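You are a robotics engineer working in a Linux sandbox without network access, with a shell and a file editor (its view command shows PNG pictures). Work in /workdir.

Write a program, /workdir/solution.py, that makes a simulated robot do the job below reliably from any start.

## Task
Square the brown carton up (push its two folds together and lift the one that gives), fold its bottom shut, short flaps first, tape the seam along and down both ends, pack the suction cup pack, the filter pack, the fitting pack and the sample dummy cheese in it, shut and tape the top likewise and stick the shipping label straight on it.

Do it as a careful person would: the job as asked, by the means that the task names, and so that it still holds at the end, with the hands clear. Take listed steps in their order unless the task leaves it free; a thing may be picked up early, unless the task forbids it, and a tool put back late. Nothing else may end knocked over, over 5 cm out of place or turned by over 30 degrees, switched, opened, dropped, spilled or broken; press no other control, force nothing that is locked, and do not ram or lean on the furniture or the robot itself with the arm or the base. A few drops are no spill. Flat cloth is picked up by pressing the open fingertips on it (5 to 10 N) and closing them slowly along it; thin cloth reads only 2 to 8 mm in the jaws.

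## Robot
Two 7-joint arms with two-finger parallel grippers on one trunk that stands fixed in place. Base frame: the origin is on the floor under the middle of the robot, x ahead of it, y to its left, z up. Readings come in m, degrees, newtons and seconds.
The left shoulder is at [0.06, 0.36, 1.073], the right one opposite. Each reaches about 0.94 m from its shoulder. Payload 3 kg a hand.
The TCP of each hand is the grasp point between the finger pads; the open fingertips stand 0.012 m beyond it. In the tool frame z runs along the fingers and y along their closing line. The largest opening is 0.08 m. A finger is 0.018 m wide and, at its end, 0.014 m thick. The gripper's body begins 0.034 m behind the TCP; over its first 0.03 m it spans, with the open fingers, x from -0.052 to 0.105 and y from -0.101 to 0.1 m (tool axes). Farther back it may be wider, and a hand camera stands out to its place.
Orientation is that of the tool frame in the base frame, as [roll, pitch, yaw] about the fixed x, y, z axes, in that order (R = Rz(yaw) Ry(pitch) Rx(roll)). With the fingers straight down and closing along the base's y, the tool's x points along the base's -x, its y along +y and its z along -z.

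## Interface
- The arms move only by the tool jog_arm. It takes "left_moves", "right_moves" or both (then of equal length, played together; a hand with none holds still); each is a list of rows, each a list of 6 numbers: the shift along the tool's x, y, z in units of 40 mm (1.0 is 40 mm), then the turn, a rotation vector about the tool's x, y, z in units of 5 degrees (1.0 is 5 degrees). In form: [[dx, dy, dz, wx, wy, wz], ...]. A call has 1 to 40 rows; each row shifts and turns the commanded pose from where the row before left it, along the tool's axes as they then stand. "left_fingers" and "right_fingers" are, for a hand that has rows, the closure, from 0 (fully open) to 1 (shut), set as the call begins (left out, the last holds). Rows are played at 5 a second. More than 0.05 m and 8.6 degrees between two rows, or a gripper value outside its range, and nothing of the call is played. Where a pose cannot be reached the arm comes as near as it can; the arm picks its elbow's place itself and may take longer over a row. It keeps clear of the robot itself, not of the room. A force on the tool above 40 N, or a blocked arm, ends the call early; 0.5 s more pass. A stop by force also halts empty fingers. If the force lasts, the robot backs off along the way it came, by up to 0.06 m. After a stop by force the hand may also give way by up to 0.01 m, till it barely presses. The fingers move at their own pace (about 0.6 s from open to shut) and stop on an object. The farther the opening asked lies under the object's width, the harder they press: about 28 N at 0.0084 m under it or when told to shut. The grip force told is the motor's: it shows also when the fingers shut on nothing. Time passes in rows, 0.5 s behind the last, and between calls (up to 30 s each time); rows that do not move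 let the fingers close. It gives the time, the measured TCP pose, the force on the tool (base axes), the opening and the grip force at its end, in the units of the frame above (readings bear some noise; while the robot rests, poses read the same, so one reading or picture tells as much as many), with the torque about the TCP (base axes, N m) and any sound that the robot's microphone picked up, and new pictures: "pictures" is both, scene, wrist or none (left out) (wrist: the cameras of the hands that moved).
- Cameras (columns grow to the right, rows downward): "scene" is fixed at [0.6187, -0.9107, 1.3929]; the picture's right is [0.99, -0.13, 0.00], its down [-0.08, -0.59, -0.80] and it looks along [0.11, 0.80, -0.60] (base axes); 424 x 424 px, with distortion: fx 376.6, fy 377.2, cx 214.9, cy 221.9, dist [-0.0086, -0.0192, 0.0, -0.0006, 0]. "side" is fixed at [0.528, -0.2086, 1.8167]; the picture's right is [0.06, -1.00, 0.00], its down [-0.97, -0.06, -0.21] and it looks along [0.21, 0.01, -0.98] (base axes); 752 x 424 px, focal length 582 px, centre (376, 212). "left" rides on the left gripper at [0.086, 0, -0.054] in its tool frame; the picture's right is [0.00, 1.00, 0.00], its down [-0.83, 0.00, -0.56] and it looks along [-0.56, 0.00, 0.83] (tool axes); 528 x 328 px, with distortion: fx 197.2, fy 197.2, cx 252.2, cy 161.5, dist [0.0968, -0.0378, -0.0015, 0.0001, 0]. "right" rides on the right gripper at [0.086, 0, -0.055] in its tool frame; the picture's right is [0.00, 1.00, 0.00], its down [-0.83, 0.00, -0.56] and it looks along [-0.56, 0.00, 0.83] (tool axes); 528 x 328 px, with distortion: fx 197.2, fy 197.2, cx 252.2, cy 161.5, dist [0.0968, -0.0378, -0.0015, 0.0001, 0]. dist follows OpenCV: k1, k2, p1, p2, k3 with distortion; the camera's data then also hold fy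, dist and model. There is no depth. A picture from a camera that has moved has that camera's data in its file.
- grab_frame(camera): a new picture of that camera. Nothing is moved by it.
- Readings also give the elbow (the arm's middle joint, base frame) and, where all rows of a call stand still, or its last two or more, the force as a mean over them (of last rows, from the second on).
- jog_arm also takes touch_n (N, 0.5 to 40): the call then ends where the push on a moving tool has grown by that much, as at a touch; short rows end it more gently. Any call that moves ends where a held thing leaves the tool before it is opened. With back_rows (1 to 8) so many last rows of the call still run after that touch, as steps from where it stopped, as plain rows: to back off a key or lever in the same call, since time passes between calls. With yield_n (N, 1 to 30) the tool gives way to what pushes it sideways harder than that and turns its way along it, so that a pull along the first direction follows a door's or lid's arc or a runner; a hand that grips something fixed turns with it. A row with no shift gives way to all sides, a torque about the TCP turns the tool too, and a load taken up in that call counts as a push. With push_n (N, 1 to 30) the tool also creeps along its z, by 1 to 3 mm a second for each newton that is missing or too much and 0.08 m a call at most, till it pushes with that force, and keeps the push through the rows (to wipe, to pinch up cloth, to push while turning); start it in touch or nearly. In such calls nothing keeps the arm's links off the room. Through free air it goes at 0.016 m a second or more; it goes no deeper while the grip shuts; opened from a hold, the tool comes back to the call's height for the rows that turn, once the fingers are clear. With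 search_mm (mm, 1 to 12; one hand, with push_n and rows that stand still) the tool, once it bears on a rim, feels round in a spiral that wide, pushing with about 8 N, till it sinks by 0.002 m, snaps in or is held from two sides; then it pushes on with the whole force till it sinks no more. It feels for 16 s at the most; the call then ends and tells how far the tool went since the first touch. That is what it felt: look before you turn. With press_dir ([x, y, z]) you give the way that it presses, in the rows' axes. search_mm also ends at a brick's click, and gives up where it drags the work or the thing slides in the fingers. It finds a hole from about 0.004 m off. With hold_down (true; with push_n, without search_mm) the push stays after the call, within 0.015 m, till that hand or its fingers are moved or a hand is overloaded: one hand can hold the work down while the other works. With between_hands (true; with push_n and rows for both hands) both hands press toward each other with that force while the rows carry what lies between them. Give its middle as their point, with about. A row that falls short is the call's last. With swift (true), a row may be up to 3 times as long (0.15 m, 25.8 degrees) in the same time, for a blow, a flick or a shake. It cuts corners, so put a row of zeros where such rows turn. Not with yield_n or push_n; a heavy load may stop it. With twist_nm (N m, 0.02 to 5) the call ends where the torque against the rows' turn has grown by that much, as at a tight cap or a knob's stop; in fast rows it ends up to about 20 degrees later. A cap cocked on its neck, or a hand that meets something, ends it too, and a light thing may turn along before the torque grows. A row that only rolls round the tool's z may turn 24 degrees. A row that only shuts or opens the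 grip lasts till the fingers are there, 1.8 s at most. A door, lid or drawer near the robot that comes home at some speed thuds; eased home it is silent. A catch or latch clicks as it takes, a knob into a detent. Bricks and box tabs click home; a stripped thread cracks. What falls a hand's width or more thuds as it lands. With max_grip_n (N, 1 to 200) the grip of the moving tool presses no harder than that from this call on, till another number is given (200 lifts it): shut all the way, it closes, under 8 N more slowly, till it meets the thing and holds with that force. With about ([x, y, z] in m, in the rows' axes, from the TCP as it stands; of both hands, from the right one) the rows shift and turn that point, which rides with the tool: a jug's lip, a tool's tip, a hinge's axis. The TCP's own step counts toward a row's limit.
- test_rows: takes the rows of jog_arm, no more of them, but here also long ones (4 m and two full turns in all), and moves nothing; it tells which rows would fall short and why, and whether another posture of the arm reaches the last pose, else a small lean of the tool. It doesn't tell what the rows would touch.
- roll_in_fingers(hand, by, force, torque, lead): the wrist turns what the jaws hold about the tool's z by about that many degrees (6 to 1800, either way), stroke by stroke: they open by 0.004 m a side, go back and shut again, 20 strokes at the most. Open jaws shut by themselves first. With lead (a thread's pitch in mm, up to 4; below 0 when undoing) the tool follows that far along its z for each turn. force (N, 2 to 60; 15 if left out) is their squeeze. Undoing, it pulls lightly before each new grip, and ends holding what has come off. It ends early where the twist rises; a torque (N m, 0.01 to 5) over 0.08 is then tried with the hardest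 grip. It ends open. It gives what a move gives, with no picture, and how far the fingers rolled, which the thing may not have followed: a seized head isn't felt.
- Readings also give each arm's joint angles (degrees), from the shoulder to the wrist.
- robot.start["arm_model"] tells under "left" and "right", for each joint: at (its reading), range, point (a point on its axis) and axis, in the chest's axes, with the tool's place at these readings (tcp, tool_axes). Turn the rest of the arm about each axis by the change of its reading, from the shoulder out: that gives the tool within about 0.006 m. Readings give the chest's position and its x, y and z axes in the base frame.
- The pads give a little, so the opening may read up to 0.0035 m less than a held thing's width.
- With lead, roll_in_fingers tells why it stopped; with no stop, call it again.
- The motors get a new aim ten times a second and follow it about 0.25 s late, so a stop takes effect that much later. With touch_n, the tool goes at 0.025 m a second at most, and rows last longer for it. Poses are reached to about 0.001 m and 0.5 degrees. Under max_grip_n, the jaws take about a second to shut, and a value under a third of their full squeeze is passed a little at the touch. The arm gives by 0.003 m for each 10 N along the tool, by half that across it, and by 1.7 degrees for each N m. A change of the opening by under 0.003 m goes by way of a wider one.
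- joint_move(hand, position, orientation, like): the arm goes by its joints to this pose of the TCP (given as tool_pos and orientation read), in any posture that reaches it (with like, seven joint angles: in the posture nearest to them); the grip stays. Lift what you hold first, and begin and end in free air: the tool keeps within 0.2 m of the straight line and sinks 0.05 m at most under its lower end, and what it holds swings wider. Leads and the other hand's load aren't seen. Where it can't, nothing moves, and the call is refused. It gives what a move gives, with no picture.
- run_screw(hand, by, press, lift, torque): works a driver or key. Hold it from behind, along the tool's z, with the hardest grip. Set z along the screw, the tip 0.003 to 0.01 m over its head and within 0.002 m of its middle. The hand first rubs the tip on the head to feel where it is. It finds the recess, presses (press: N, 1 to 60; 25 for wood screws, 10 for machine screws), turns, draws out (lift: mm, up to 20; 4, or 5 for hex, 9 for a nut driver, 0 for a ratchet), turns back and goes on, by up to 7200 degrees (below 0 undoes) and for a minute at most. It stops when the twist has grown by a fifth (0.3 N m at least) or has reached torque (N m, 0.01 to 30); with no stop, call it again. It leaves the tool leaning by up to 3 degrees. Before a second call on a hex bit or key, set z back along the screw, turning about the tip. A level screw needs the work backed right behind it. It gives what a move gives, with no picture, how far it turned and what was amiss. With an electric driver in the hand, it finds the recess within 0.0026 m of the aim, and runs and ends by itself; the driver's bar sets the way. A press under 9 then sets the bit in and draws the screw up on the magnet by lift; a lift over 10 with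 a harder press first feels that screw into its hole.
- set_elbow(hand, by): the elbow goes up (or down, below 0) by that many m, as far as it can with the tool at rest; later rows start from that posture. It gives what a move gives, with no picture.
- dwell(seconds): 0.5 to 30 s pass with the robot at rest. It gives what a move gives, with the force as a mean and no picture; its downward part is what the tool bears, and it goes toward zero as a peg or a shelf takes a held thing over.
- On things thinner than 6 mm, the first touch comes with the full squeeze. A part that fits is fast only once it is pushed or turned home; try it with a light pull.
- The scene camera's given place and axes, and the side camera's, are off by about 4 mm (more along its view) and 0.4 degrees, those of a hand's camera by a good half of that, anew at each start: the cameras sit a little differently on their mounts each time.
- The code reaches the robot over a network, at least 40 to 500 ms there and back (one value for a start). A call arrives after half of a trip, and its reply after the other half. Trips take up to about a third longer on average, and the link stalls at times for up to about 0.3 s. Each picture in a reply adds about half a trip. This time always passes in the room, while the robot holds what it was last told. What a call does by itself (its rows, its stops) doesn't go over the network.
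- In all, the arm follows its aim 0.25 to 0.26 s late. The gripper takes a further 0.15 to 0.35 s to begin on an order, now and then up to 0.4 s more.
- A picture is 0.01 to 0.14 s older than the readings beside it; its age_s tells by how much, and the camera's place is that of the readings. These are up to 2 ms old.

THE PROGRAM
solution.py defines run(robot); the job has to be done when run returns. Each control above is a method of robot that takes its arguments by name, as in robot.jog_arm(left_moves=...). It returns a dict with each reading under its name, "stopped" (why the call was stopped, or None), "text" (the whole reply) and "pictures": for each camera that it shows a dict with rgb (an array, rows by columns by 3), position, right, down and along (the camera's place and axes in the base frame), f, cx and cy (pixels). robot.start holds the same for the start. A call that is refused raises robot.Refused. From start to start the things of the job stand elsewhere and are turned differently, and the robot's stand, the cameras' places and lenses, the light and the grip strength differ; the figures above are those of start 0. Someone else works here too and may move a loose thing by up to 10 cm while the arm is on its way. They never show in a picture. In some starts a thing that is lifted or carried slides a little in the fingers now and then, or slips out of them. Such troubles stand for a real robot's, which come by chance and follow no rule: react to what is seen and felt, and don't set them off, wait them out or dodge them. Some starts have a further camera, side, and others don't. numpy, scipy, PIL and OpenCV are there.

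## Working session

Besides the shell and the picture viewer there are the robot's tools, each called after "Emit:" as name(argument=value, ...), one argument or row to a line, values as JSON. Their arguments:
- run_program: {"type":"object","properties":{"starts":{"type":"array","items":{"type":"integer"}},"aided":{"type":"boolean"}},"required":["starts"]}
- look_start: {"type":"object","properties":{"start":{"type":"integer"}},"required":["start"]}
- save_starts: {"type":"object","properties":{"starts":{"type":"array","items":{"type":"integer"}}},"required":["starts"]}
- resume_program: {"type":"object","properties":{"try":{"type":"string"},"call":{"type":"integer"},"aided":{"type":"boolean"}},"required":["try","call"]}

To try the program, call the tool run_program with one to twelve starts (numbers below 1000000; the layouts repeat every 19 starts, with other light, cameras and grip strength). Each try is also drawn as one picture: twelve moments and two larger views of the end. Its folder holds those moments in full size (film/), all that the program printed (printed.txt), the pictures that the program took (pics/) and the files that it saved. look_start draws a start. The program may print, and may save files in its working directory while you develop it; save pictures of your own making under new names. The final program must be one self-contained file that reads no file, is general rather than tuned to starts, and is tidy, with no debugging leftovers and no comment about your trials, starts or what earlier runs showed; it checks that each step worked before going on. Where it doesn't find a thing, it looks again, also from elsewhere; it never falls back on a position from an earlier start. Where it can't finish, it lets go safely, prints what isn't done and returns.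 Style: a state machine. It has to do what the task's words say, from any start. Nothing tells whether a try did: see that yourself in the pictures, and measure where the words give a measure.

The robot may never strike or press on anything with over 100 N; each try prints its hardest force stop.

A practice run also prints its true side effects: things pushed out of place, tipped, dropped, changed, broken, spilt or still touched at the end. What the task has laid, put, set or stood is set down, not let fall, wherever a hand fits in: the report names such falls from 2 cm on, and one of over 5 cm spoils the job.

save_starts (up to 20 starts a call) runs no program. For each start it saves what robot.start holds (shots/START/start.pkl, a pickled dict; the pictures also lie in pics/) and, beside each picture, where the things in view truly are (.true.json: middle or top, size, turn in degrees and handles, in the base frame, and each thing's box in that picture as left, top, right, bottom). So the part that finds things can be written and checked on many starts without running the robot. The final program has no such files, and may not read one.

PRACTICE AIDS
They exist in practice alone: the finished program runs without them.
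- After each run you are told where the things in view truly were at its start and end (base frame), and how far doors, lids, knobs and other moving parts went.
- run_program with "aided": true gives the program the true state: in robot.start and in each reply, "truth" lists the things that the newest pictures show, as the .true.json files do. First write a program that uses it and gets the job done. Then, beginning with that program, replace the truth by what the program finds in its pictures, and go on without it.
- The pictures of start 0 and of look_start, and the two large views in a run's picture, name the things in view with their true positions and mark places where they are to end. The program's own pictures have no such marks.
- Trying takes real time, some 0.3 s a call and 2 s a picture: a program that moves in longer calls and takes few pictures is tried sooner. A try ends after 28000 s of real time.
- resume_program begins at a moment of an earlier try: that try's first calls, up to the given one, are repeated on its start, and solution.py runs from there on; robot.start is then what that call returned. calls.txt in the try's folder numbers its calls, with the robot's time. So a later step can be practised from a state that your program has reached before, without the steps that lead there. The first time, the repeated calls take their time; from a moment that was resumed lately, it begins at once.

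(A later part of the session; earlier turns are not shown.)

```bash
cd /workdir && sed -n 800,1149p src/p6_job.py
```

```text
                         beside.shifted(0.05 * (Z + box.across))])
        arms.true_up("left")
        arms.go("left", beside.up(0.008), step=0.02)
        arms.press("left", 15, hold_down=True)
        return self.tape_near_half

    def tape_near_half(self):
        self.roll([(0.015, 18), (-0.015, 27), (-0.045, 37), (-0.07, 44), (-0.09, 49), (-0.103, self.END_LEAN)])
        return self.cut_tape

    def cut_tape(self):
        """Takes the tape round the near edge and down the near end, and tips the gun till its blade cuts."""
        arms, box, roller, lean = self.arms, self.box, self.roller, self.END_LEAN
        arc = [roller(-0.109 - 0.017 * sin(k), self.roller_height - 0.01 + 0.017 * cos(k), lean) for k in (20, 55, 90)]
        if arms.go("right", arc + [roller(-0.127, -0.011, lean)], touch_n=12, step=0.005):
            self.roller_height += 0.004
            raise Setback("the tape gun has caught on the carton's edge")
        self.roller_touch(-0.1, -0.011, lean, 2)
        pivot = self.roll_on_end(-1, -self.TAPE_LEG[self.upright], 2.5, 6)
        for turn in (4, 4, 4, 3, 3, 3):
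            if self.tape_runs():
                tipped = arms.aim["right"].turned(rot(box.across, turn), pivot)
                arms.press("right", self.ROLLER_PUSH, toward=box.along, to=[tipped] * 3, step=0.006, turn=2)
        arms.go("right", arms.aim["right"].shifted(-0.04 * box.along), step=0.01)
        arms.true_up("right")
        if self.tape_runs():
            arms.go("right", [roller(-0.145, 0.03, 48), roller(-0.112, 0.025, lean)], step=0.012)
            raise Setback("the tape was not heard to snap")
        self.flaps = "taped"
        arms.true_up("left")
        lifted = arms.aim["left"].shifted(0.06 * Z + 0.03 * box.across)
        arms.move(left=[lifted, lifted.shifted(0.06 * Z + 0.12 * box.across)],
                  right=[roller(-0.155, 0.0, 36), roller(-0.14, 0.06, 26)], step=0.025, turn=6)
        return self.return_gun

    def return_gun(self):
        """Lays the tape gun down where it was found, and looks whether it lies there."""
        arms, home = self.arms, self.gun_home
        arms.true_up("right")
        if self.holds("right"):
            rest, here, way = self.load.pose, arms.aim["right"], []
            if here.p[1] > self.box.p[1] - 0.12:
                low, high = self.gun_beside(0.0)
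                here, way = low, [arms.within_reach("right", here.at_height(max(here.p[2], high.p[2]))), high, low]
            arms.go("right", way + self.swing_gun(here, rest.up(0.09)), step=0.03, turn=7)
            arms.go("right", rest.up(-0.006), touch_n=10, step=0.005)
            if arms.pose("right").p[2] - rest.p[2] > 0.02:
                raise Setback("the tape gun doesn't come down on the table")
            arms.grip("right", 0.3)
            arms.go("right", arms.aim["right"].up(0.1), step=0.025)
        self.load, self.site.gun = None, home
        gun = self.see_gun()
        if gun is None:
            return self.fetch_gun
        self.site.gun = gun
        astray = norm(gun.at(0.1) - home.at(0.1)) > 0.035 or abs(gun.yaw - home.yaw) > 20
        if not astray:
            self.done("put the tape gun back")
        if self.flaps != "taped":
            return self.see_seam if self.flaps == "shut" else self.see_again
        return self.take_gun if astray and self.tries["take_gun"] < 8 else self.check_tape

    def fetch_gun(self):
        """Looks for a tape gun that has fallen, and takes one step toward having it lie ready."""
        if self.tries["fetch_gun"] > 14:
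            raise Setback("the tape gun doesn't come to lie ready")
        if self.flaps == "shut":
            self.open_and_rise("left")
            self.flaps = "ajar"
        self.see_box()
        pose, box, site = self.see_fallen_gun(), self.box, copy(self.site)
        gun = Place(at_height(pose.p + pose.R @ GunModel.HANDLE, self.table), azimuth(pose.R[:, 0]))
        face, drawn_in = round(pose.R[2, 2]), box.p[0] < self.spot.p[0] - 0.03
        self.site.gun, site.gun = gun, None
        if face > 0 and self.lies_ready(gun, spare=0.012):
            if drawn_in:
                return self.shift_box(self.spot.p)
            return self.take_gun if self.flaps == "taped" else self.fold_right_flap
        solids = site.loose() + [Solid(box, (0.11, 0.08), box.p[2] + 0.03)]
        goal = self.on_table(max(0.72, site.edge + 0.16), box.p[1] - 0.36)
        turn = face and norm(gun.at(0.09) - goal) < 0.17 and site.gun_turn(gun, face, goal, solids)
        if turn:
            return self.turn_gun(gun, *turn)
        push = site.gun_push(pose, gun, face, goal, solids)
        if push:
            return self.push_gun(*push, 10 if face else 6)
        if drawn_in:
            raise Setback("the right hand can't get at the fallen tape gun")
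        return self.shift_box(self.spot.at(-0.06))

    def shift_box(self, spot):
        """Slides the carton between both hands, away from a gun behind it or back again."""
        half, goal = self.squeeze(45), Place(at_height(spot, self.box.p[2]), 0.0)
        way = [(self.box, half), (goal, half), (goal, 0.1)]
        self.arms.move(*([on_wall(place, hand, span, 45) for place, span in way] for hand in HANDS), step=0.008)
        self.box = goal
        self.stand_by(*HANDS)
        return self.fetch_gun

    def push_gun(self, grip, way, force):
        """Presses on the gun's head and draws it along the way."""
        arms = self.arms
        self.travel(right=way[-1].up(0.09), rf=grip.closure)
        arms.go("right", [arms.within_reach("right", pose.up(0.09)) for pose in way[::-1]], step=0.02)
        if not arms.go("right", grip.pose.up(-0.025), touch_n=3, step=0.005):
            raise Setback("the tape gun's head is not to be felt")
        arms.press("right", force)
        way = [pose.at_height(arms.aim["right"].p[2]) for pose in way[1:]]
        arms.press("right", force, to=way, step=0.001 * force)
        arms.go("right", arms.within_reach("right", arms.aim["right"].up(0.09)), step=0.02)
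        return self.fetch_gun

    def turn_gun(self, gun, grip, goal, end):
        """Lets the gun hang from a light pinch, turns it and lays it down over its head, with its hub up."""
        arms = self.arms
        self.travel(right=arms.within_reach("right", grip.pose.up(0.09)), rf=grip.closure)
        self.reach_in(right=grip.pose)
        self.load = grip._replace(pose=None)
        arms.go("right", [grip.pose] * 7, 1, max_grip_n=14)
        way = [Pose(gun.at(0.08, 0, 0.33), frame(-Z, grip.pose.R[:, 0])), Pose(goal.at(0.11, 0, 0.33), end.R)]
        arms.go("right", [arms.within_reach("right", pose) for pose in way], step=0.02, turn=6)
        if not arms.go("right", arms.aim["right"].up(-0.08), touch_n=2, step=0.004):
            raise Setback("the tape gun doesn't hang from the fingers")
        arc = [arms.aim["right"].shifted(-0.28 * (sin(k) * goal.along + (1 - cos(k)) * Z)) for k in (10, 20, 30)]
        arms.press("right", 2, to=arc, step=0.008)
        arms.go("right", [arc[-1].shifted(-0.06 * (goal.along + Z)), end.up(0.03)], step=0.012)
        arms.go("right", end.up(-0.004), touch_n=6, step=0.004)
        arms.grip("right", grip.closure, max_grip_n=200)
        self.load = None
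        arms.go("right", arms.aim["right"].up(0.1), step=0.025)
        return self.fetch_gun

    def check_tape(self):
        """Looks at the seam from above and at both ends."""
        arms = self.arms
        contrasts = list(tape_contrast(self.see_box(), self.box, [(a, 0.002) for a in np.linspace(-0.095, 0.095, 11)]))
        for end in (-1, 1):
            view = pointing(self.box.at(0.095 * end, 0, 0.04), -end * self.box.along, 90)
            arms.go("right", [arms.within_reach("right", view.up(0.04)), view])
            contrasts += list(tape_contrast(self.look("right"), self.box, [(0.108 * end, -h) for h in (0.009, 0.028)]))
            arms.go("right", arms.within_reach("right", view.up(0.06)))
        if min(contrasts) < 0.2:
            self.flaps = "ajar"
            raise Setback("tape is missing from the seam or from an end")
        self.done("shut and tape its top" if self.upright else "shut and tape its bottom")
        return self.take_label if self.upright else self.turn_over

    def squeeze(self, dip):
        """Brings both hands against the carton's long walls, and gives half the span at which they hold it."""
        arms, box = self.arms, self.box
        self.travel(**{hand: on_wall(box, hand, 0.097, dip) for hand in HANDS}, lf=0, rf=0)
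        if not arms.move(*(on_wall(box, hand, 0.07, dip) for hand in HANDS), touch_n=5, step=0.004):
            raise Setback("the carton is not between the hands")
        spans = [SIDE[hand] * (arms.pose(hand).p - on_wall(box, hand, 0, dip).p) @ box.across for hand in HANDS]
        if abs(np.mean(spans) - 0.079) > 0.005:
            raise Setback("the hands are not on the carton's walls")
        return np.mean(spans) - 0.0025

    def turn_over(self):
        """Lifts the carton between both hands, turns it end over end and sets it on its taped bottom."""
        arms, box = self.arms, self.box

        def both(half, dip, roll=0.0, lift=0.0, homeward=0.0):
            place = Place(box.p + homeward * at_height(self.spot.p - box.p, 0), (1 - homeward) * box.yaw)
            return [on_wall(place, hand, half, dip, roll).up(lift) for hand in HANDS]

        half, drop = self.squeeze(40), self.RIM[False] - self.RIM[True] - 0.004
        way = [both(half, 40)] * 2 + [both(half, 40 - 40 * f, 0, 0.1 * f) for f in np.linspace(0.1, 1, 10)]
        way += [both(half, 0, roll, 0.1, roll / 180) for roll in range(15, 181, 15)]
        way += [both(half, -32 * f, 180, 0.1 - (0.085 + drop) * f, 1) for f in np.linspace(0.1, 1, 10)]
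        arms.move(*zip(*way), step=0.02, turn=6)
        if (arms.force("left") - arms.force("right")) @ box.across < 2.5:
            raise Setback("the carton has slipped from between the hands")
        arms.move(*both(half, -32, 180, -drop - 0.012, 1), touch_n=2, step=0.003)
        self.flaps, self.skew, self.upright = "up", 0.0, True
        arms.move(*([arms.aim[hand].shifted(SIDE[hand] * d * Y) for d in (0.02, 0.04)] for hand in HANDS))
        self.cruise = self.table + 0.24
        self.box = Place(self.spot.at(0, 0, self.RIM[True]), 0.0)
        self.stand_by(*HANDS)
        return self.see_again

    # ------------------------------------------------------------ packing

    def berth(self, item):
        """Where an item is to stand in the carton: on the floor, else on the pile that it fills best or the lowest."""
        floor, options = self.table + self.FLOOR, []
        for end in (1, -1):
            place = Place(self.box.at(end * 0.037), self.box.yaw + 90 * (1 - end))
            rim = footprint(place, *item.spans) + item.aside * place.along
            under = [solid for solid in self.packed if solid.place.outside(rim, solid.half).min() < -0.002]
            base, cost = max(under, key=lambda solid: solid.top, default=None), 0
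            if base:
                spare = self.box.p[2] - 0.0155 - base.top - item.size[2]
                cost = (spare if spare > 0 else 1 - spare) + 0.5 * (base.place.outside(place.p, base.half) > 0)
            options.append((cost, Place(at_height(place.p, base.top if base else floor), place.yaw)))
        return min(options, key=lambda option: option[0])[1]

    def pack(self):
        """Brings the next item within the right hand's reach or, once it is, sets it into the carton."""
        arms, site, box = self.arms, self.site, self.box
        if not site.items:
            return self.fold_short_flaps
        if self.tries["pack"] > 30:
            raise Setback("packing makes no headway")
        item = next(iter(site.items))
        grip = site.packing_grip(item, box)
        if grip is None:
            move = site.fetch_plan(item, box)
            if move is None:
                site.items[item] = self.see_item(item)
                raise Setback(f"no hand can get at the {item.name}")
            self.shift_item(*move, site.open_box(box))
            return self.pack
        grip = self.hover(item, grip)
        if grip is None:
            return self.pack
        self.pick(grip)
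        berth = self.berth(item)
        pose = pointing(berth.at(0, 0, item.size[2] - item.depth), berth.along, 90)
        self.travel(right=pose.at_height(box.p[2] + 0.125))
        self.check_grip()
        arms.go("right", pose.at_height(box.p[2] + 0.085))
        stacked = berth.p[2] > self.table + 0.02
        arms.go("right", pose.up(-0.003), touch_n=16 if stacked else 24, step=0.005)
        if arms.pose("right").p[2] - pose.p[2] > (0.012 if stacked else 0.032):
            raise Setback(f"the {item.name} doesn't go down into the carton")
        arms.grip("right", 1 - (grip.width + 0.012) / OPENING)
        self.load = None
        arms.go("right", pose.at_height(box.p[2] + 0.1), step=0.025)
        return self.check_packed

    def check_packed(self):
        """Looks whether the item whose turn it is lies in the carton, and notes the room that it takes there."""
        item = next(iter(self.site.items))
        berth = self.berth(item)
        shot = self.see_box(berth.along)
        floor = at_height(self.box.p, self.table + self.FLOOR)
        inside = 0.085, 0.06
        place = item.find([shot], at_height(floor, berth.p[2]), inside) or item.find([shot], floor, inside)
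        if place or item.glimpsed(shot, level_grid(floor + 0.04 * Z, (0.095, 0.065), 0.003)):
            place = place or berth
            self.packed.append(Solid(place, item.half, place.p[2] + item.size[2]))
            del self.site.items[item]
            self.done("pack the " + item.name)
        return self.pack

    # ------------------------------------------------------------ the label

    def take_label(self):
        arms, site = self.arms, self.site
        hand, moved = site.label_plan(self.box, 0.018 if self.tries["take_label"] == 1 else 0.004)
        if norm(moved.p - self.box.p) > 0.01:
            self.push_aside(moved)
            return self.take_label
        old = site.label
        self.stand_by(OTHER[hand], beside=old.p[1])
        site.label = self.see_label([self.look_from(hand, old.p[0] - 0.06, old.p[1], self.table + 0.22)])
        if norm(site.label.p - old.p) > 0.02 and self.tries["take_label"] < 8:
            return self.take_label
        grip, way = site.label_grip(hand), site.label.along
        self.travel(**{hand: grip.shifted(-0.035 * way), hand[0] + "f": 0.5})
        self.reach_in(**{hand: grip}, force=4)
        # The lower jaw lifts the stiff label's edge to the jaws' slant before they shut, lest they lever it.
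        arms.grip(hand, 0.75)
        arms.go(hand, grip.shifted(0.016 * Z + 0.003 * way), step=0.004)
        for closure in (0.9, 1):
            arms.grip(hand, closure)
        arms.go(hand, grip.shifted(0.07 * Z - 0.04 * way), step=0.006)
        self.labeller = hand
        return self.lay_label

    def push_aside(self, goal):
        self.stand_by("left", beside=goal.p[1])
        self.travel(right=on_wall(self.box, "right", 0.095, 45), rf=0)
        self.arms.go("right", on_wall(goal, "right", 0.075, 45), step=0.008)
        self.arms.go("right", on_wall(goal, "right", 0.1, 45))
        self.box = goal
        self.see_box()

    def lay_label(self):
        """One hand lays the label's free end on the carton, and the other one's camera sees that it is straight."""
        arms, box, hand = self.arms, self.box, self.labeller
        presser, label = OTHER[hand], label_place(box)
        view, goal = on_label(label, presser, 0.07, 0.065), label.at(0.031)
        lay = Pose(label.at(-0.052, 0, 0.036), frame(box.along - Z, SIDE[hand] * box.across))
        self.stand_by(presser, beside=box.p[1])
        self.travel(**{hand: lay.up(0.03), hand[0] + "f": 1})
        arms.go(hand, lay, step=0.008)
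        self.travel(**{presser: arms.within_reach(presser, view), presser[0] + "f": 0})
        end = LABEL_END.find([self.look(presser)], goal, (0.009, 0.04))
        if end is None:
            shot = self.look_from(presser, *self.site.label.at(-0.08)[:2], self.table + 0.24)
            if LABEL.find([shot], self.site.label.p, (0.03, 0.03)):
                raise Setback("the label has stayed on its feeder")
            # A label that sits askew in the jaws doesn't reach down as far.
            lay = lay.shifted(0.008 * (box.along - Z))
            arms.go(hand, lay, step=0.004)
            self.travel(**{presser: arms.within_reach(presser, view)})
            end = LABEL_END.find([self.look(presser)], goal, (0.009, 0.04))
        for _ in range(3):
            if end and (abs(end.yaw - box.yaw) > 3 or norm(end.p - goal) > 0.007):
                former, lay = lay, lay.turned(rot(Z, box.yaw - end.yaw), end.p).shifted(goal - end.p)
                arms.go(hand, [former.up(0.025), lay.up(0.025), lay], step=0.008, turn=4)
                end = LABEL_END.find([self.look(presser)], goal, (0.009, 0.04))
        return self.pin_label

    def pin_label(self):
        """The free hand presses the label's end on, and the other one lets go."""
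        arms, box, hand, label = self.arms, self.box, self.labeller, label_place(self.box)
        presser, lay = OTHER[hand], arms.aim[hand]
        arms.go(presser, on_label(label, presser, 0.036, 0.025), self.DAB_CLOSURE[presser], step=0.015)
        if not arms.go(presser, on_label(label, presser, 0.036, -0.01), touch_n=6, step=0.004):
            raise Setback("the carton's top is not to be felt")
        arms.press(presser, 8, rows=5, hold_down=True)
        arms.grip(hand, 0.85)
        arms.go(hand, lay.shifted(-0.04 * box.along), step=0.005)
        arms.go(hand, lay.shifted(-0.05 * box.along + 0.03 * Z + 0.25 * SIDE[hand] * box.across))
        self.stand_by(hand, beside=box.p[1])
        arms.true_up(presser)
        arms.go(presser, arms.aim[presser].up(0.04), step=0.015)
        return self.press_label

    def press_label(self):
        """Looks where the label has come to lie and presses it on along its length."""
        arms, hand = self.arms, OTHER[self.labeller]
        label = STUCK_LABEL.find([self.see_box()], self.box.p, (0.08, 0.06))
        if label is None and self.tries["lay_label"] < 3:
            # It may have clung to the fingers that brought it.
            return self.lay_label
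        label = label or label_place(self.box)
        self.stand_by(self.labeller, beside=self.box.p[1])
        self.travel(**{hand: on_label(label, hand, 0.042, 0.035), hand[0] + "f": self.DAB_CLOSURE[hand]})
        for a in (0.042, 0, -0.04):
            arms.go(hand, on_label(label, hand, a, 0.014), step=0.015)
            if not arms.go(hand, on_label(label, hand, a, -0.012), touch_n=8, step=0.003):
                raise Setback("the label is not to be felt")
            arms.go(hand, arms.aim[hand].up(0.025), step=0.012)
        return self.check_label

    def check_label(self):
        label = STUCK_LABEL.find([self.see_box()], self.box.p, (0.08, 0.06))
        self.stand_by(*HANDS, beside=self.box.p[1])
        if not label or abs(label.yaw - self.box.yaw) > 6:
            raise Setback("the label is not to be seen straight on the carton")
        self.done("stick the label on")
        return None


def run(robot):
    Job(robot).run()
```

```bash
cd /workdir && sed -n 1,350p src/p5_plan.py
```

```text
# ---------------------------------------------------------------- planning room for the work

class Solid(NamedTuple):
    """An upright block that stands for something which the hands must keep off."""
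    place: Place
    half: tuple
    top: float

    def gap(self, points):
        beside, above = self.place.outside(points, self.half), np.asarray(points)[..., 2] - self.top
        return np.hypot(np.maximum(beside, 0), np.maximum(above, 0)) + np.minimum(np.maximum(beside, above), 0)

    def corners(self, floor):
        """Points on its upright edges."""
        spans = [(-half, half) for half in self.half]
        feet = np.array([at_height(self.place.at(a, b), 0) for a, b in product(*spans)])
        return np.vstack([feet + z * Z for z in np.linspace(floor, self.top, 4)])


def block(place, a, b, top):
    """A solid that spans the ranges a and b in the axes of place."""
    return Solid(Place(place.at(np.mean(a), np.mean(b)), place.yaw), (np.ptp(a) / 2, np.ptp(b) / 2), top)


def footprint(place, a, b, pitch=0.01):
    """Points that cover the ranges a and b in the axes of place."""
    along, across = (np.linspace(*r, int(np.ceil(np.ptp(r) / pitch)) + 1) for r in (a, b))
    return (place.p + along[:, None, None] * place.along + across[None, :, None] * place.across).reshape(-1, 3)


def hand_points(pose, opening):
    """Points on the fingers, the gripper's body, its camera and the wrist."""
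    finger = ((0.0, TIP), (0.014, TIP), (0.016, -0.01), (0.033, -0.034))
    points = [(x, s * (opening / 2 + y), z) for x in (-0.009, 0.009) for s in (1, -1) for y, z in finger]
    points += [(x, y, z) for x in (-0.032, 0.032) for y in np.linspace(-0.101, 0.101, 9) for z in (-0.034, -0.09)]
    points += [(x, y, z) for x in (-0.052, 0.06, 0.085, 0.105) for y in (-0.024, 0.024) for z in (-0.035, -0.07)]
    points += [(0.05 * cos(k), 0.05 * sin(k), z) for k in range(0, 360, 60) for z in (-0.13, -0.19)]
    return pose.p[..., None, :] + np.array(points) @ np.swapaxes(pose.R, -1, -2)


def body_gap(poses, points):
    """How far these points are from the gripper's body in each of these poses."""
    beyond = np.abs((points - poses.p[:, None]) @ poses.R + 0.062 * Z) - (0.032, 0.101, 0.028)
    return np.linalg.norm(np.maximum(beyond, 0), axis=-1) + np.minimum(beyond.max(axis=-1), 0)


class Grip(NamedTuple):
    """A way to hold an item: pinched at this width or, with no width, pressed on from above to be slid."""
    hand: str
    pose: Pose
    width: float

    @property
    def opening(self):
        return min(self.width + 0.022, OPENING) if self.width else 0.004

    @property
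    def closure(self):
        return 1 - self.opening / OPENING

    def moved(self, old, new):
        """The same grip on the item when it lies at new instead of old."""
        return self._replace(pose=self.pose.turned(rot(Z, wrap(new.yaw - old.yaw, 180)), old.p).shifted(new.p - old.p))

    def resembles(self, other):
        """Whether the hand takes up much the same room as in the other grip."""
        return norm(self.pose.p - other.pose.p) < 0.02 and np.abs(np.diag(self.pose.R.T @ other.pose.R)).min() > cos(14)


class Site:
    """What is known of the table: its outline, what stands on it and where there is room."""

    MIDDLE, HALF, PITCH = (0.8, -0.25), (0.4, 0.8), 0.005
    SHEET = ((-0.18, 0.18), (-0.124, 0.124))

    def __init__(self, arms, table, shots, items, carton, gun, label):
        self.arms, self.table = arms, table
        self.items, self.carton, self.gun, self.label = items, carton, gun, label
        self.blocked = []
        self.grid = level_grid((*self.MIDDLE, table), self.HALF, self.PITCH)
        wood = (np.max([s.sample(s.map("wood"), self.grid) for s in shots], axis=0) > 0.4).astype(np.uint8)
        wood = cv2.morphologyEx(wood, cv2.MORPH_OPEN, np.ones((3, 3), np.uint8))
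        _, labels, stats, _ = cv2.connectedComponentsWithStats(wood)
        top = np.zeros_like(wood)
        outline = cv2.convexHull(cv2.findNonZero((labels == 1 + stats[1:, cv2.CC_STAT_AREA].argmax()).astype(np.uint8)))
        cv2.fillConvexPoly(top, outline, 1)
        self.inset = self._distance(top)
        middle = np.abs(self.grid[:, 0, 1] + 0.2) < 0.15
        self.edge = float(np.median(self.grid[0, top[middle].argmax(axis=1), 0]))
        strange = (wood == 0) & (self.grid[..., 0] > self.edge + 0.25)
        for solid in self.fixed() + self.loose():
            strange &= solid.place.outside(self.grid, solid.half) > 0.035
        strange = cv2.morphologyEx(strange.astype(np.uint8), cv2.MORPH_OPEN, np.ones((7, 7), np.uint8))
        self.from_strange = self._distance(1 - strange) - self._distance(strange)

    def _distance(self, mask):
        return self.PITCH * cv2.distanceTransform(mask.astype(np.uint8), cv2.DIST_L2, 5)

    def _lookup(self, image, points):
        cell = np.round((np.asarray(points)[..., :2] - self.grid[0, 0, :2]) / self.PITCH).astype(int)
        return image[np.clip(cell[..., 1], 0, image.shape[0] - 1), np.clip(cell[..., 0], 0, image.shape[1] - 1)]

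    def fixed(self):
        """The label feeder and, unless it has fallen somewhere, the tape gun."""
        parts = [(self.label, (-0.036, 0.088), (-0.062, 0.062), 0.077),
                 (self.label, (-0.058, 0), (-0.039, 0.039), 0.077),
                 (self.gun, (-0.062, 0.08), (-0.013, 0.013), 0.045),
                 (self.gun, (0.078, 0.178), (-0.028, 0.082), 0.06),
                 (self.gun, (0.17, 0.25), (-0.048, 0.02), 0.06)]
        return [block(place, a, b, self.table + height) for place, a, b, height in parts if place]

    def loose(self, but=None):
        return [Solid(place, item.half, self.table + item.size[2]) for item, place in self.items.items() if item != but]

    def supposing(self, items):
        """The same site with just these items on it."""
        other = copy(self)
        other.items = items
        return other

    def shut_in(self, item, box):
        """Whether no hand could pinch this item beside the open carton when its turn comes."""
        left = {other: place for other, place in self.items.items() if ITEMS.index(other) >= ITEMS.index(item)}
        return not self.supposing(left).pinches(item, self.open_box(box))

    def open_box(self, box):
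        """The upright carton with its long flaps spread."""
        return [block(box, (-0.11, 0.11), (-0.146, 0.146), self.table + 0.145),
                block(box, (-0.11, 0.11), (-0.08, 0.08), self.table + 0.175)]

    def sheet(self):
        return [block(self.carton, *self.SHEET, self.table + 0.013)]

    def gap(self, points, solids):
        """How far these points are from the solids and from whatever else stands at the back of the table."""
        points = np.asarray(points)
        strange = self._lookup(self.from_strange, points) + 0.4 * np.maximum(points[..., 2] - self.table - 0.03, 0)
        return np.min([strange] + [solid.gap(points) for solid in solids], axis=0)

    def crowding(self, points, margin):
        return float(np.sum(np.maximum(margin - self.gap(points, self.fixed()), 0) ** 2)) * 1e4

    def room(self, hand, poses, opening, solids):
        """The hand's clearance in each of these poses; below 0 also where the arm can't reach it from above."""
        reached = np.minimum(self.arms.slack(hand, poses), self.arms.slack(hand, poses.up(0.09))) > 0
        reached &= self.arms.roll_margin(hand, poses) > 14
        poses, solids = Pose(poses.p[reached], poses.R[reached]), self.fixed() + solids
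        points, corners = hand_points(poses, opening), np.vstack([solid.corners(self.table) for solid in solids])
        over_table = 4 * (points[..., 2] - self.table - 0.002)
        gaps = np.hstack([self.gap(points, solids), body_gap(poses, corners), over_table])
        room = np.full(len(reached), -1.0)
        room[reached] = gaps.min(axis=-1, initial=1.0) - 0.005
        return room

    def work_spot(self):
        """Where the carton is to stand, its seam pointing at the robot."""
        def cost(box):
            points = np.vstack([footprint(box, (-0.11, 0.11), (-0.15, 0.15)),
                                footprint(box, (-0.12, 0.08), (0.15, 0.2)),
                                footprint(box, (-0.11, 0.11), (-0.2, -0.15)),
                                footprint(box, (0.11, 0.17), (-0.06, 0.08))]) + 0.03 * Z
            return self.crowding(points, 0.015) + 400 * (2 * (box.p[0] - 0.7) ** 2 + (box.p[1] + 0.21) ** 2)
        near = max(0.69, self.edge + 0.1)
        return min((Place(np.array([x, y, self.table]), 0.0) for x in near + np.arange(0, 0.031, 0.005)
                    for y in np.arange(-0.25, -0.169, 0.005)), key=cost)

    def squaring_spot(self):
        """Where the flat carton is to lie so that each hand can get at one of its folds."""
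        def cost(sheet):
            points = np.vstack([footprint(sheet, *self.SHEET),
                                footprint(sheet, (-0.23, -0.18), (-0.1, 0.1)) + 0.045 * Z,
                                footprint(sheet, (-0.31, -0.23), (-0.025, 0.025)) + 0.045 * Z,
                                footprint(sheet, (0.18, 0.225), (-0.05, 0.05)),
                                footprint(sheet, (0.18, 0.275), (-0.1, 0.1)) + 0.035 * Z])
            slack = self.arms.slack("left", pointing(sheet.at(-0.175), sheet.along, 90))
            return (self.crowding(points, 0.012) + 1e5 * max(0.012 - slack, 0) ** 2
                    + 200 * (2 * (sheet.p[0] - 0.66) ** 2 + (sheet.p[1] + 0.28) ** 2))
        near = max(0.635, self.edge + 0.055)
        return min((Place(np.array([x, y, self.table]), -90.0) for x in near + np.arange(0, 0.061, 0.01)
                    for y in np.arange(-0.36, -0.199, 0.01)), key=cost)

    def slide_route(self, goal):
        """Places through which the flat carton slides to goal without brushing anything."""
        def route(aside, turned):
            via = Place((self.carton.p + goal.p) / 2 + aside, self.carton.yaw + turned * (goal.yaw - self.carton.yaw))
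            return [Place(a.p + f * (b.p - a.p), a.yaw + f * (b.yaw - a.yaw))
                    for a, b in ((self.carton, via), (via, goal)) for f in np.linspace(0.2, 1, 5)]

        def cost(places):
            length = sum(norm(b.p - a.p) for a, b in zip([self.carton] + places, places))
            over_edge = sum(max(self.edge + 0.05 - place.p[0], 0) for place in places)
            swept = sum(self.crowding(footprint(place, *self.SHEET, 0.015), 0.012) for place in places)
            return swept + 200 * over_edge + 10 * length + abs(places[4].yaw - (self.carton.yaw + goal.yaw) / 2) / 200
        shifts = np.arange(-0.06, 0.061, 0.03)
        return min((route(x * X + y * Y, turned) for x in shifts for y in shifts for turned in (0, 0.5, 1)), key=cost)

    def work_zone(self, box, sheet):
        """The part of the table that squaring, standing up and shutting the carton need."""
        tall = self.table + 1
        return [block(box, (-0.2, 0.2), (-0.2, 0.165), tall),
                block(sheet, (-0.195, 0.2), (-0.135, 0.135), tall),
                block(sheet, (-0.225, 0.0), (-0.065, 0.065), tall),
                block(sheet, (-0.2, 0.0), (-0.3, -0.1), tall)]

    def _ranked(self, options, solids):
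        """The grips out of these (cost, grip) that fit and haven't proved blocked, best first."""
        options, ranked = [option for option in options if not any(map(option[1].resembles, self.blocked))], []
        for hand, opening in sorted({(grip.hand, grip.opening) for _, grip in options}):
            group = [(cost, grip) for cost, grip in options if (grip.hand, grip.opening) == (hand, opening)]
            poses = stack([grip.pose for _, grip in group])
            rooms, margins = self.room(hand, poses, opening, solids), self.arms.roll_margin(hand, poses)
            ranked += [(cost - 1500 * min(room, 0.012) - 0.05 * min(margin, 90), grip)
                       for (cost, grip), room, margin in zip(group, rooms, margins) if room > 0]
        return [grip for _, grip in sorted(ranked, key=lambda pair: pair[0])]

    def pinches(self, item, solids):
        """Ways for either hand to pinch an item where it lies."""
        place, options = self.items[item], []
        if item.on_end:
            return []
        for turn in range(0, 360, 20) if item.round else (0, 180) if item.size[0] > 0.065 else (0, 180, 90, 270):
            lengthwise = not item.round and turn % 180 == 90
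            way = heading(place.yaw + turn)
            for lean in (0, 10, -10, 18, -18, -26, -34, -42):
                for depth in (0.02, 0.013):
                    for aside in (0,) if item.round or lengthwise else (0, 0.012, -0.012):
                        pose = pointing(place.at(0, 0, item.size[2] - depth) + aside * way, way, 90 - lean)
                        cost = abs(lean) + 25 * lengthwise + 600 * abs(aside) - 800 * depth
                        options += [(cost, Grip(hand, pose, item.size[0 if lengthwise else 1])) for hand in HANDS]
        return self._ranked(options, self.loose(item) + solids)

    def presses(self, top, solids, hands=HANDS, upright=False):
        """Ways for these hands to set a corner of their fingertips on this point of a thing's top."""
        options = []
        for lean, toward in [(0, 0)] * upright + list(product((12, 22, 32, 44), range(0, 360, 30))):
            for spin in range(0, 360, 30):
                R = rot(heading(toward), lean) @ frame(-Z, heading(spin))
                corner = np.array([*(-np.clip(10 * R[2, :2], -1, 1) * (0.009, 0.016)), TIP])
                options += [(lean, Grip(hand, Pose(top - R @ corner, R), 0.0)) for hand in hands]
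        return self._ranked(options, solids)

    def _packing_poses(self, item, spots, yaws):
        """For each place of an item the upright poses that pinch it across, as packing needs them."""
        turns = np.arange(0, 360, 30) if item.round else np.array([0, 180])
        ways = np.radians(np.asarray(yaws, float)[:, None] + turns)
        ways = np.stack([np.cos(ways), np.sin(ways), 0 * ways], axis=-1)
        points = np.asarray(spots)[:, None] - item.aside * ways + (item.size[2] - item.depth + TIP) * Z
        R = np.stack([-ways, np.cross(Z, ways), 0 * ways - Z], axis=-1)
        return Pose(points.reshape(-1, 3), R.reshape(-1, 3, 3))

    def packing_grip(self, item, box):
        place = self.items[item]
        if item.on_end:
            return None
        options = [(0, Grip("right", Pose(p, R), item.size[1]))
                   for p, R in zip(*self._packing_poses(item, [place.p], [place.yaw]))]
        return next(iter(self._ranked(options, self.loose(item) + self.open_box(box))), None)

    def _free_places(self, item, keep_off, turns):
        """Middles and turns with which the item would lie on the table, clear of all else; and its room there."""
        place = self.items[item]
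        spots = level_grid((0.72, 0.12, self.table), (0.18, 0.24), 0.012).reshape(-1, 3)
        spots = spots[self._lookup(self.inset, spots) > item.half[1]]
        found = []
        for turn in turns:
            rims = spots[:, None] + footprint(Place(0 * X, place.yaw + turn), *item.spans, 0.025)
            room = np.minimum(self.gap(rims, self.fixed() + self.loose(item)), self._lookup(self.inset, rims))
            free = np.minimum(room - 0.014, np.min([solid.gap(rims) for solid in keep_off], axis=0)).min(axis=1) > 0
            found.append((spots[free], np.full(free.sum(), turn), room.min(axis=1)[free]))
        return [np.concatenate(part) for part in zip(*found)]

    def carry(self, item, box, keep_off, solids, to_pack):
        """A pinch and a new place for an item: near, and if need be or can be ready for packing."""
        place, others = self.items[item], self.loose(item)
        spots, turns, rooms = self._free_places(item, keep_off, range(-82, 83, 15))
        if not len(spots):
            return None
        poses = self._packing_poses(item, spots, place.yaw + turns)
        opening = Grip("right", None, item.size[1]).opening
        ready = np.minimum(self.room("right", poses, opening, others + self.open_box(box)) - 0.004,
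                           self.arms.slack("right", poses.up(0.09)) - 0.006).reshape(len(spots), -1).max(axis=1)
        costs = (np.linalg.norm(spots - place.p, axis=1) + np.abs(turns) / 3000 - 4 * np.minimum(rooms, 0.04)
                 + np.where(ready > 0, -10 * np.minimum(ready, 0.015), 0.4 + 2 * np.maximum(0.08 - spots[:, 1], 0)))
        order = [i for i in np.argsort(costs) if ready[i] > 0 or not to_pack]
        spins = Rotation.from_rotvec(np.radians(turns)[:, None] * Z).as_matrix()
        grips = self.pinches(item, solids)
        for part in (order[:300], order[300:2500]):
            for grip in [g for hand in HANDS for g in [g for g in grips if g.hand == hand][:24:4]] if part else []:
                ends = Pose(spots[part] + spins[part] @ (grip.pose.p - place.p), spins[part] @ grip.pose.R)
                fits = self.room(grip.hand, ends, grip.opening, others + solids) > 0
                if fits.any():
                    best = part[fits.argmax()]
                    return grip, Place(spots[best], place.yaw + turns[best])
        return None

    def low_way(self, item, grip, goal, solids):
        """Whether an item can be carried straight to goal, just above the other items."""
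        old, others = self.items[item], self.loose(item) + solids
        turn = wrap(goal.yaw - old.yaw, 180)
        places = [Place(old.p + f * (goal.p - old.p), old.yaw + f * turn) for f in np.linspace(0, 1, 12)]
        poses = stack([grip.moved(old, place).pose.up(LIFT) for place in places])
        under = np.vstack([footprint(place, *item.spans) for place in places]) + LIFT * Z
        clear = self.gap(under, self.fixed() + others).min() > 0.008
        return clear and self.room(grip.hand, poses, grip.opening, others).min() > 0

    def slide(self, item, keep_off, solids, anyhow=True):
        """A press and a new place for an item that no pinch can take away: one where a pinch can, or else roomier."""
        place, others = self.items[item], self.fixed() + self.loose(item) + keep_off
        rim = footprint(place, *item.spans, 0.012)
        least = min(self.gap(rim, others).min() - 0.002, 0.008)
        options = []
        for step in [length * heading(k) for length in (0.05, 0.08, 0.11, 0.14) for k in range(0, 360, 15)]:
            clear = all(self.gap(rim + f * step, others).min() > least for f in np.linspace(0.125, 1, 8))
            if clear and self._lookup(self.inset, rim + step).min() > 0.02:
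                room = min(self.gap(rim + step + 0.05 * Z, others).min(), self.gap(rim + step, others).min() + 0.03)
                after = self.supposing({**self.items, item: Place(place.p + step, place.yaw)})
                freed = bool(after.pinches(item, solids))
                if freed or anyhow:
                    options.append((norm(place.p + step - (0.68, 0.1, self.table)) - 2 * min(room, 0.08) - freed, step))
        steps, solids = [step for _, step in sorted(options, key=lambda option: option[0])], self.loose(item) + solids
        outer = [(0.65 * item.half[0] * cos(k), 0.55 * item.half[1] * sin(k)) for k in (0, 180, 90, 270)]
        for a, b in [(0, 0), *outer] if steps else []:
            for step, grip in product(steps, self.presses(place.at(a, b, item.size[2]), solids)[:40]):
                way = stack([grip.pose.shifted(f * step) for f in (0.33, 0.67, 1)])
                if self.room(grip.hand, way, grip.opening, solids).min() > 0:
                    return grip, Place(place.p + step, place.yaw)
        return None

    def fetch_plan(self, item, box):
        """The item, grip and new place of a move that helps to pack this item: its own, or that of one in its way."""
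        solids, place = self.open_box(box), self.items[item]
        move = self.carry(item, box, solids, solids, True)
        if not move and not self.pinches(item, solids):
            move = self.slide(item, solids, solids, False)
        if move:
            return item, *move
        alone = self.supposing({item: place})
        move = None if alone.packing_grip(item, box) else alone.carry(item, box, solids, solids, True)
        wanted = move[1] if move and self.pinches(item, solids) else place
        others = sorted(set(self.items) - {item}, key=lambda other: norm(self.items[other].p - wanted.p))
        for half, other in product((0.09, 0.065), others):
            kept = [Solid(wanted, (half, half), self.table + 1), Solid(place, (0.055, 0.06), self.table + 1)]
            if kept[0].gap(footprint(self.items[other], *other.spans)).min() < -0.005:
                move = self.carry(other, box, solids + kept, solids, False)
                if move:
                    return other, *move
        move = self.slide(item, solids, solids)
        return move and (item, *move)
```

```bash
cd /workdir && cat src/p1_arms.py; cat /tmp/falls.py | head -40
```

```text
"""Squares up a flat carton, shuts and tapes its bottom, packs it, shuts and tapes its top and labels it.

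The job is a state machine (class Job). Lengths are in metres, angles in degrees, forces in newtons,
and all places are in the base frame.
"""
import re
from collections import Counter
from copy import copy
from functools import partial
from itertools import product
from typing import NamedTuple

import cv2
import numpy as np
from scipy.optimize import least_squares
from scipy.spatial.transform import Rotation

X, Y, Z = np.eye(3)
HANDS = ("left", "right")
SIDE = {"left": 1, "right": -1}
OTHER = {"left": "right", "right": "left"}
OPENING = 0.08
TIP = 0.012
LIFT = 0.06


class Setback(Exception):
    """A step did not work out."""


# ---------------------------------------------------------------- geometry

def sin(angle):
    return np.sin(np.radians(angle))


def cos(angle):
    return np.cos(np.radians(angle))


def norm(v):
    return float(np.linalg.norm(v))


def unit(v):
    return np.asarray(v, float) / norm(v)


def rot(axis, angle):
    return Rotation.from_rotvec(unit(axis) * np.radians(angle)).as_matrix()


def heading(angle):
    return np.array([cos(angle), sin(angle), 0.0])


def azimuth(v):
    return np.degrees(np.arctan2(v[..., 1], v[..., 0]))


def wrap(angle, period=360.0):
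    return (angle + period / 2) % period - period / 2


def at_height(p, z):
    return np.array([p[0], p[1], z], float)


def frame(z, x_hint):
    """Tool axes with the fingers along z and the camera's side (x) as near to x_hint as can be."""
    z = unit(z)
    x = unit(x_hint - z * (x_hint @ z))
    return np.column_stack([x, np.cross(z, x), z])


class Pose(NamedTuple):
    """A TCP's place and its tool axes (as columns), or a stack of them."""
    p: np.ndarray
    R: np.ndarray

    def shifted(self, d):
        return Pose(self.p + d, self.R)

    def up(self, h):
        return self.shifted(h * Z)

    def at_height(self, z):
        return Pose(at_height(self.p, z), self.R)

    def turned(self, R, about):
        return Pose(about + R @ (self.p - about), R @ self.R)

    @property
    def tip(self):
        return self.p + TIP * self.R[:, 2]


def stack(poses):
    return Pose(np.array([pose.p for pose in poses]), np.array([pose.R for pose in poses]))


def pointing(tip, way, dip):
    """Fingertips at tip, pointing along the level direction way and dipped, the camera behind or below."""
    z = way * cos(dip) - Z * sin(dip)
    return Pose(tip - TIP * z, frame(z, -way * sin(dip) - Z * cos(dip)))


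# ---------------------------------------------------------------- arms

class Arms:
    """Moves the two arms along lists of poses and keeps their newest readings."""

    STRETCH, WRIST_OFFSET, HAND_LENGTH = 0.712, 0.088, 0.21
    ROLL_RANGE = (-209.0, 119.0)

    def __init__(self, robot):
        self.robot = robot
        self.reply = robot.start
        self.heard = []
        chest = np.array(robot.start["chest position"])
        self.shoulder = {h: chest + np.array([0.06, 0.36 * SIDE[h], 0.0]) for h in HANDS}
        self.aim = {h: self.pose(h) for h in HANDS}

    def pose(self, hand):
        R = Rotation.from_euler("xyz", self.reply[hand + "_orientation"], degrees=True).as_matrix()
        return Pose(np.array(self.reply[hand + "_tool_pos"], float), R)

    def force(self, hand):
        return np.array(self.reply[hand + "_contact_force"], float)

    def width(self, hand):
        return self.reply[hand + "_grip_width"]

    def joints(self, hand):
        return np.array(self.reply[hand + "_joint angles"], float)

    def slack(self, hand, pose):
        """How much farther the arm could stretch in this pose."""
        z = pose.R[..., 2]
        d = pose.p - self.HAND_LENGTH * z - self.shoulder[hand]
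        along = np.sum(d * z, axis=-1)
        return self.STRETCH - np.hypot(np.sqrt(np.sum(d * d, axis=-1) - along ** 2) - self.WRIST_OFFSET, along)

    def forearm(self, hand, poses):
        """Points from the wrist toward the shoulder, above which the forearm lies."""
        wrists = poses.p - self.HAND_LENGTH * poses.R[..., 2]
        return np.linspace(wrists, 0.6 * wrists + 0.4 * self.shoulder[hand], 6)

    def within_reach(self, hand, pose):
        """The pose, drawn in toward the shoulder if the arm would fall short of it."""
        while self.slack(hand, pose) < 0.006:
            pose = pose.shifted(0.003 * unit(self.shoulder[hand] + 0.2 * pose.R[:, 2] - pose.p))
        return pose

    def _roll(self, hand, pose):
        """About the angle that the arm's last joint takes."""
        x, z = pose.R[..., 0], pose.R[..., 2]
        spin = azimuth(x + z * x[..., 2:] / (1 - z[..., 2:]))
        middle = np.mean(self.ROLL_RANGE)
        return middle + wrap(SIDE[hand] * (spin - 180 - azimuth(pose.p - self.shoulder[hand])) - middle)

    def roll_margin(self, hand, pose):
        roll = self._roll(hand, pose)
        return np.minimum(roll - self.ROLL_RANGE[0], self.ROLL_RANGE[1] - roll)

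    @staticmethod
    def _lean(pose):
        """The rotation vector that takes fingers from straight down to this pose's direction."""
        axis = np.cross(-Z, pose.R[:, 2])
        return unit(axis) * np.arctan2(norm(axis), -pose.R[2, 2]) if norm(axis) > 1e-9 else np.zeros(3)

    def between(self, hand, a, b, f):
        """A pose part of the way from a to b, turning the way round that the wrist allows."""
        p = a.p + (b.p - a.p) * f
        turn = Rotation.from_matrix(a.R.T @ b.R)
        if turn.magnitude() < 0.6:
            return Pose(p, a.R @ Rotation.from_rotvec(turn.as_rotvec() * f).as_matrix())
        roll = (1 - f) * self._roll(hand, a) + f * self._roll(hand, b)
        spin = SIDE[hand] * roll + 180 + azimuth(p - self.shoulder[hand])
        lean = Rotation.from_rotvec((1 - f) * self._lean(a) + f * self._lean(b)).as_matrix()
        return Pose(p, lean @ frame(-Z, heading(spin)))

    def _rows_needed(self, hand, a, b, step, turn):
        axes = [self.between(hand, a, b, f).R for f in np.linspace(0, 1, 9)]
        angle = 8 * max(np.degrees(Rotation.from_matrix(r.T @ s).magnitude()) for r, s in zip(axes, axes[1:]))
        return max(1, int(np.ceil(max(norm(b.p - a.p) / step, angle / turn) - 0.02)))

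    @staticmethod
    def _rows(start, poses):
        rows = []
        for a, b in zip([start] + poses, poses):
            turn = np.degrees(Rotation.from_matrix(a.R.T @ b.R).as_rotvec())
            rows.append([float(v) for v in (*(a.R.T @ (b.p - a.p) / 0.04), *(turn / 5))])
        return rows

    def _take(self, reply):
        self.reply = reply
        for line in reply["text"].splitlines():
            if line.startswith("heard:"):
                self.heard += [sound.strip() for sound in line[6:].split(",")]

    def move(self, left=None, right=None, step=0.035, turn=7.5, lf=None, rf=None, spare=3, **options):
        """Moves through the given poses, both hands in step. True if a touch that was asked for ended it."""
        ways = {h: [w] if isinstance(w, Pose) else list(w) for h, w in zip(HANDS, (left, right)) if w is not None}
        paths = {h: [self.aim[h]] for h in ways}
        for i in range(max(len(w) for w in ways.values())):
            legs = {h: (paths[h][-1], w[min(i, len(w) - 1)]) for h, w in ways.items()}
            count = max(self._rows_needed(h, *leg, step, turn) for h, leg in legs.items())
            for h, leg in legs.items():
                paths[h] += [self.between(h, *leg, j / count) for j in range(1, count + 1)]
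        for hand, closure in zip(HANDS, (lf, rf)):
            if closure is not None:
                options[hand + "_fingers"] = float(closure)
        for first in range(1, len(next(iter(paths.values()))), 40):
            part = {h: path[first:first + 40] for h, path in paths.items()}
            rows = {h + "_moves": self._rows(self.aim[h], poses) for h, poses in part.items()}
            self._take(self.robot.jog_arm(**rows, **options))
            stopped, short = self.reply["stopped"], "out of reach" in self.reply["text"]
            for h, poses in part.items():
                adrift = stopped or short or "push_n" in options or norm(self.force(h)) < 2
                self.aim[h] = self.pose(h) if adrift else poses[-1]
            if stopped and "touch_n" in options and "as was asked" in stopped:
                return True
            if stopped:
                raise Setback(stopped)
            if short:
                rest = {h: path[first + self._nearly_reached(spare):] for h, path in paths.items()}
                return all(rest.values()) and self.move(**rest, step=step, turn=turn, spare=spare - 1, **options)
        return False

    def _nearly_reached(self, spare):
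        """The number of the row that fell short, if it did so by so little that the move can go on."""
        misses = re.findall(r"row (\d+):.*?short by ([\d.]+) m and ([\d.]+) deg", self.reply["text"])
        if not spare or not misses or any(float(shift) > 0.008 or float(turn) > 4 for _, shift, turn in misses):
            raise Setback("a pose was out of reach")
        return max(int(row) for row, _, _ in misses)

    def go(self, hand, way, closure=None, **options):
        return self.move(**{hand: way, hand[0] + "f": closure}, **options)

    def true_up(self, *hands):
        """Lets the next move start from the measured pose, which takes out what the arm was off by."""
        for hand in hands:
            self.aim[hand] = self.pose(hand)

    def grip(self, hand, closure, **options):
        self.go(hand, [self.aim[hand]] * 4, closure, **options)
        return self.width(hand)

    def press(self, hand, force, rows=8, toward=-Z, to=None, **options):
        """Presses with this force, standing still or moving on to the given poses."""
        way = [float(v) for v in self.aim[hand].R.T @ toward]
        self.go(hand, to or [self.aim[hand]] * rows, push_n=force, press_dir=way, **options)

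    def wound(self, hand):
        q = self.joints(hand)
        return q[1] < 0 or abs(q[0]) > 55 or abs(q[2]) > 40 or abs(q[4]) > 100

    def swing_to(self, hand, pose):
        """Goes to a pose by the joints, into the posture with the elbow up and nothing wound."""
        first = -SIDE[hand] * azimuth(pose.p - self.shoulder[hand])
        like = [float(first), 25.0, 0.0, 95.0, 0.0, 55.0, float(self._roll(hand, pose))]
        orientation = Rotation.from_matrix(pose.R).as_euler("xyz", degrees=True)
        self._take(self.robot.joint_move(hand=hand, position=[float(v) for v in pose.p],
                                         orientation=[float(v) for v in orientation], like=like))
        self.aim[hand] = self.pose(hand)
        if self.reply["stopped"]:
            raise Setback(self.reply["stopped"])

    def wait(self, seconds):
        self._take(self.robot.dwell(seconds=seconds))

import re,glob
seen=set()
for f in sorted(glob.glob('/workdir/runs/0[4-9]*_start*/log.txt')):
    L=open(f).read().splitlines(); st=None
    for i,l in enumerate(L):
        if l.startswith('STATE'): st=l.split()[1]
        if l.startswith('#') and 'held thing left' in l and ('gun' in st or 'tape' in st):
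            p=re.search(r'R\[(.*?)\]',l); row=re.search(r'row (\d+)',l).group(1); res=''
            for m in L[i:i+70]:
                if 'find gun (' in m or 'fallen gun' in m: res=re.sub(r'array|np.float64|[\[\]\(\)\',]','',m).split(); res=' '.join(res[:13 if 'fallen' in m else 6]); break
            key=(f.split('start')[1],st,row)
            if key in seen: continue
            seen.add(key)
            if not st.startswith('take_gun'): print(f.split('/')[3],st,row,p and p.group(1),'->',res, 'DONE' if 'job is done' in L[-2] else '')
```

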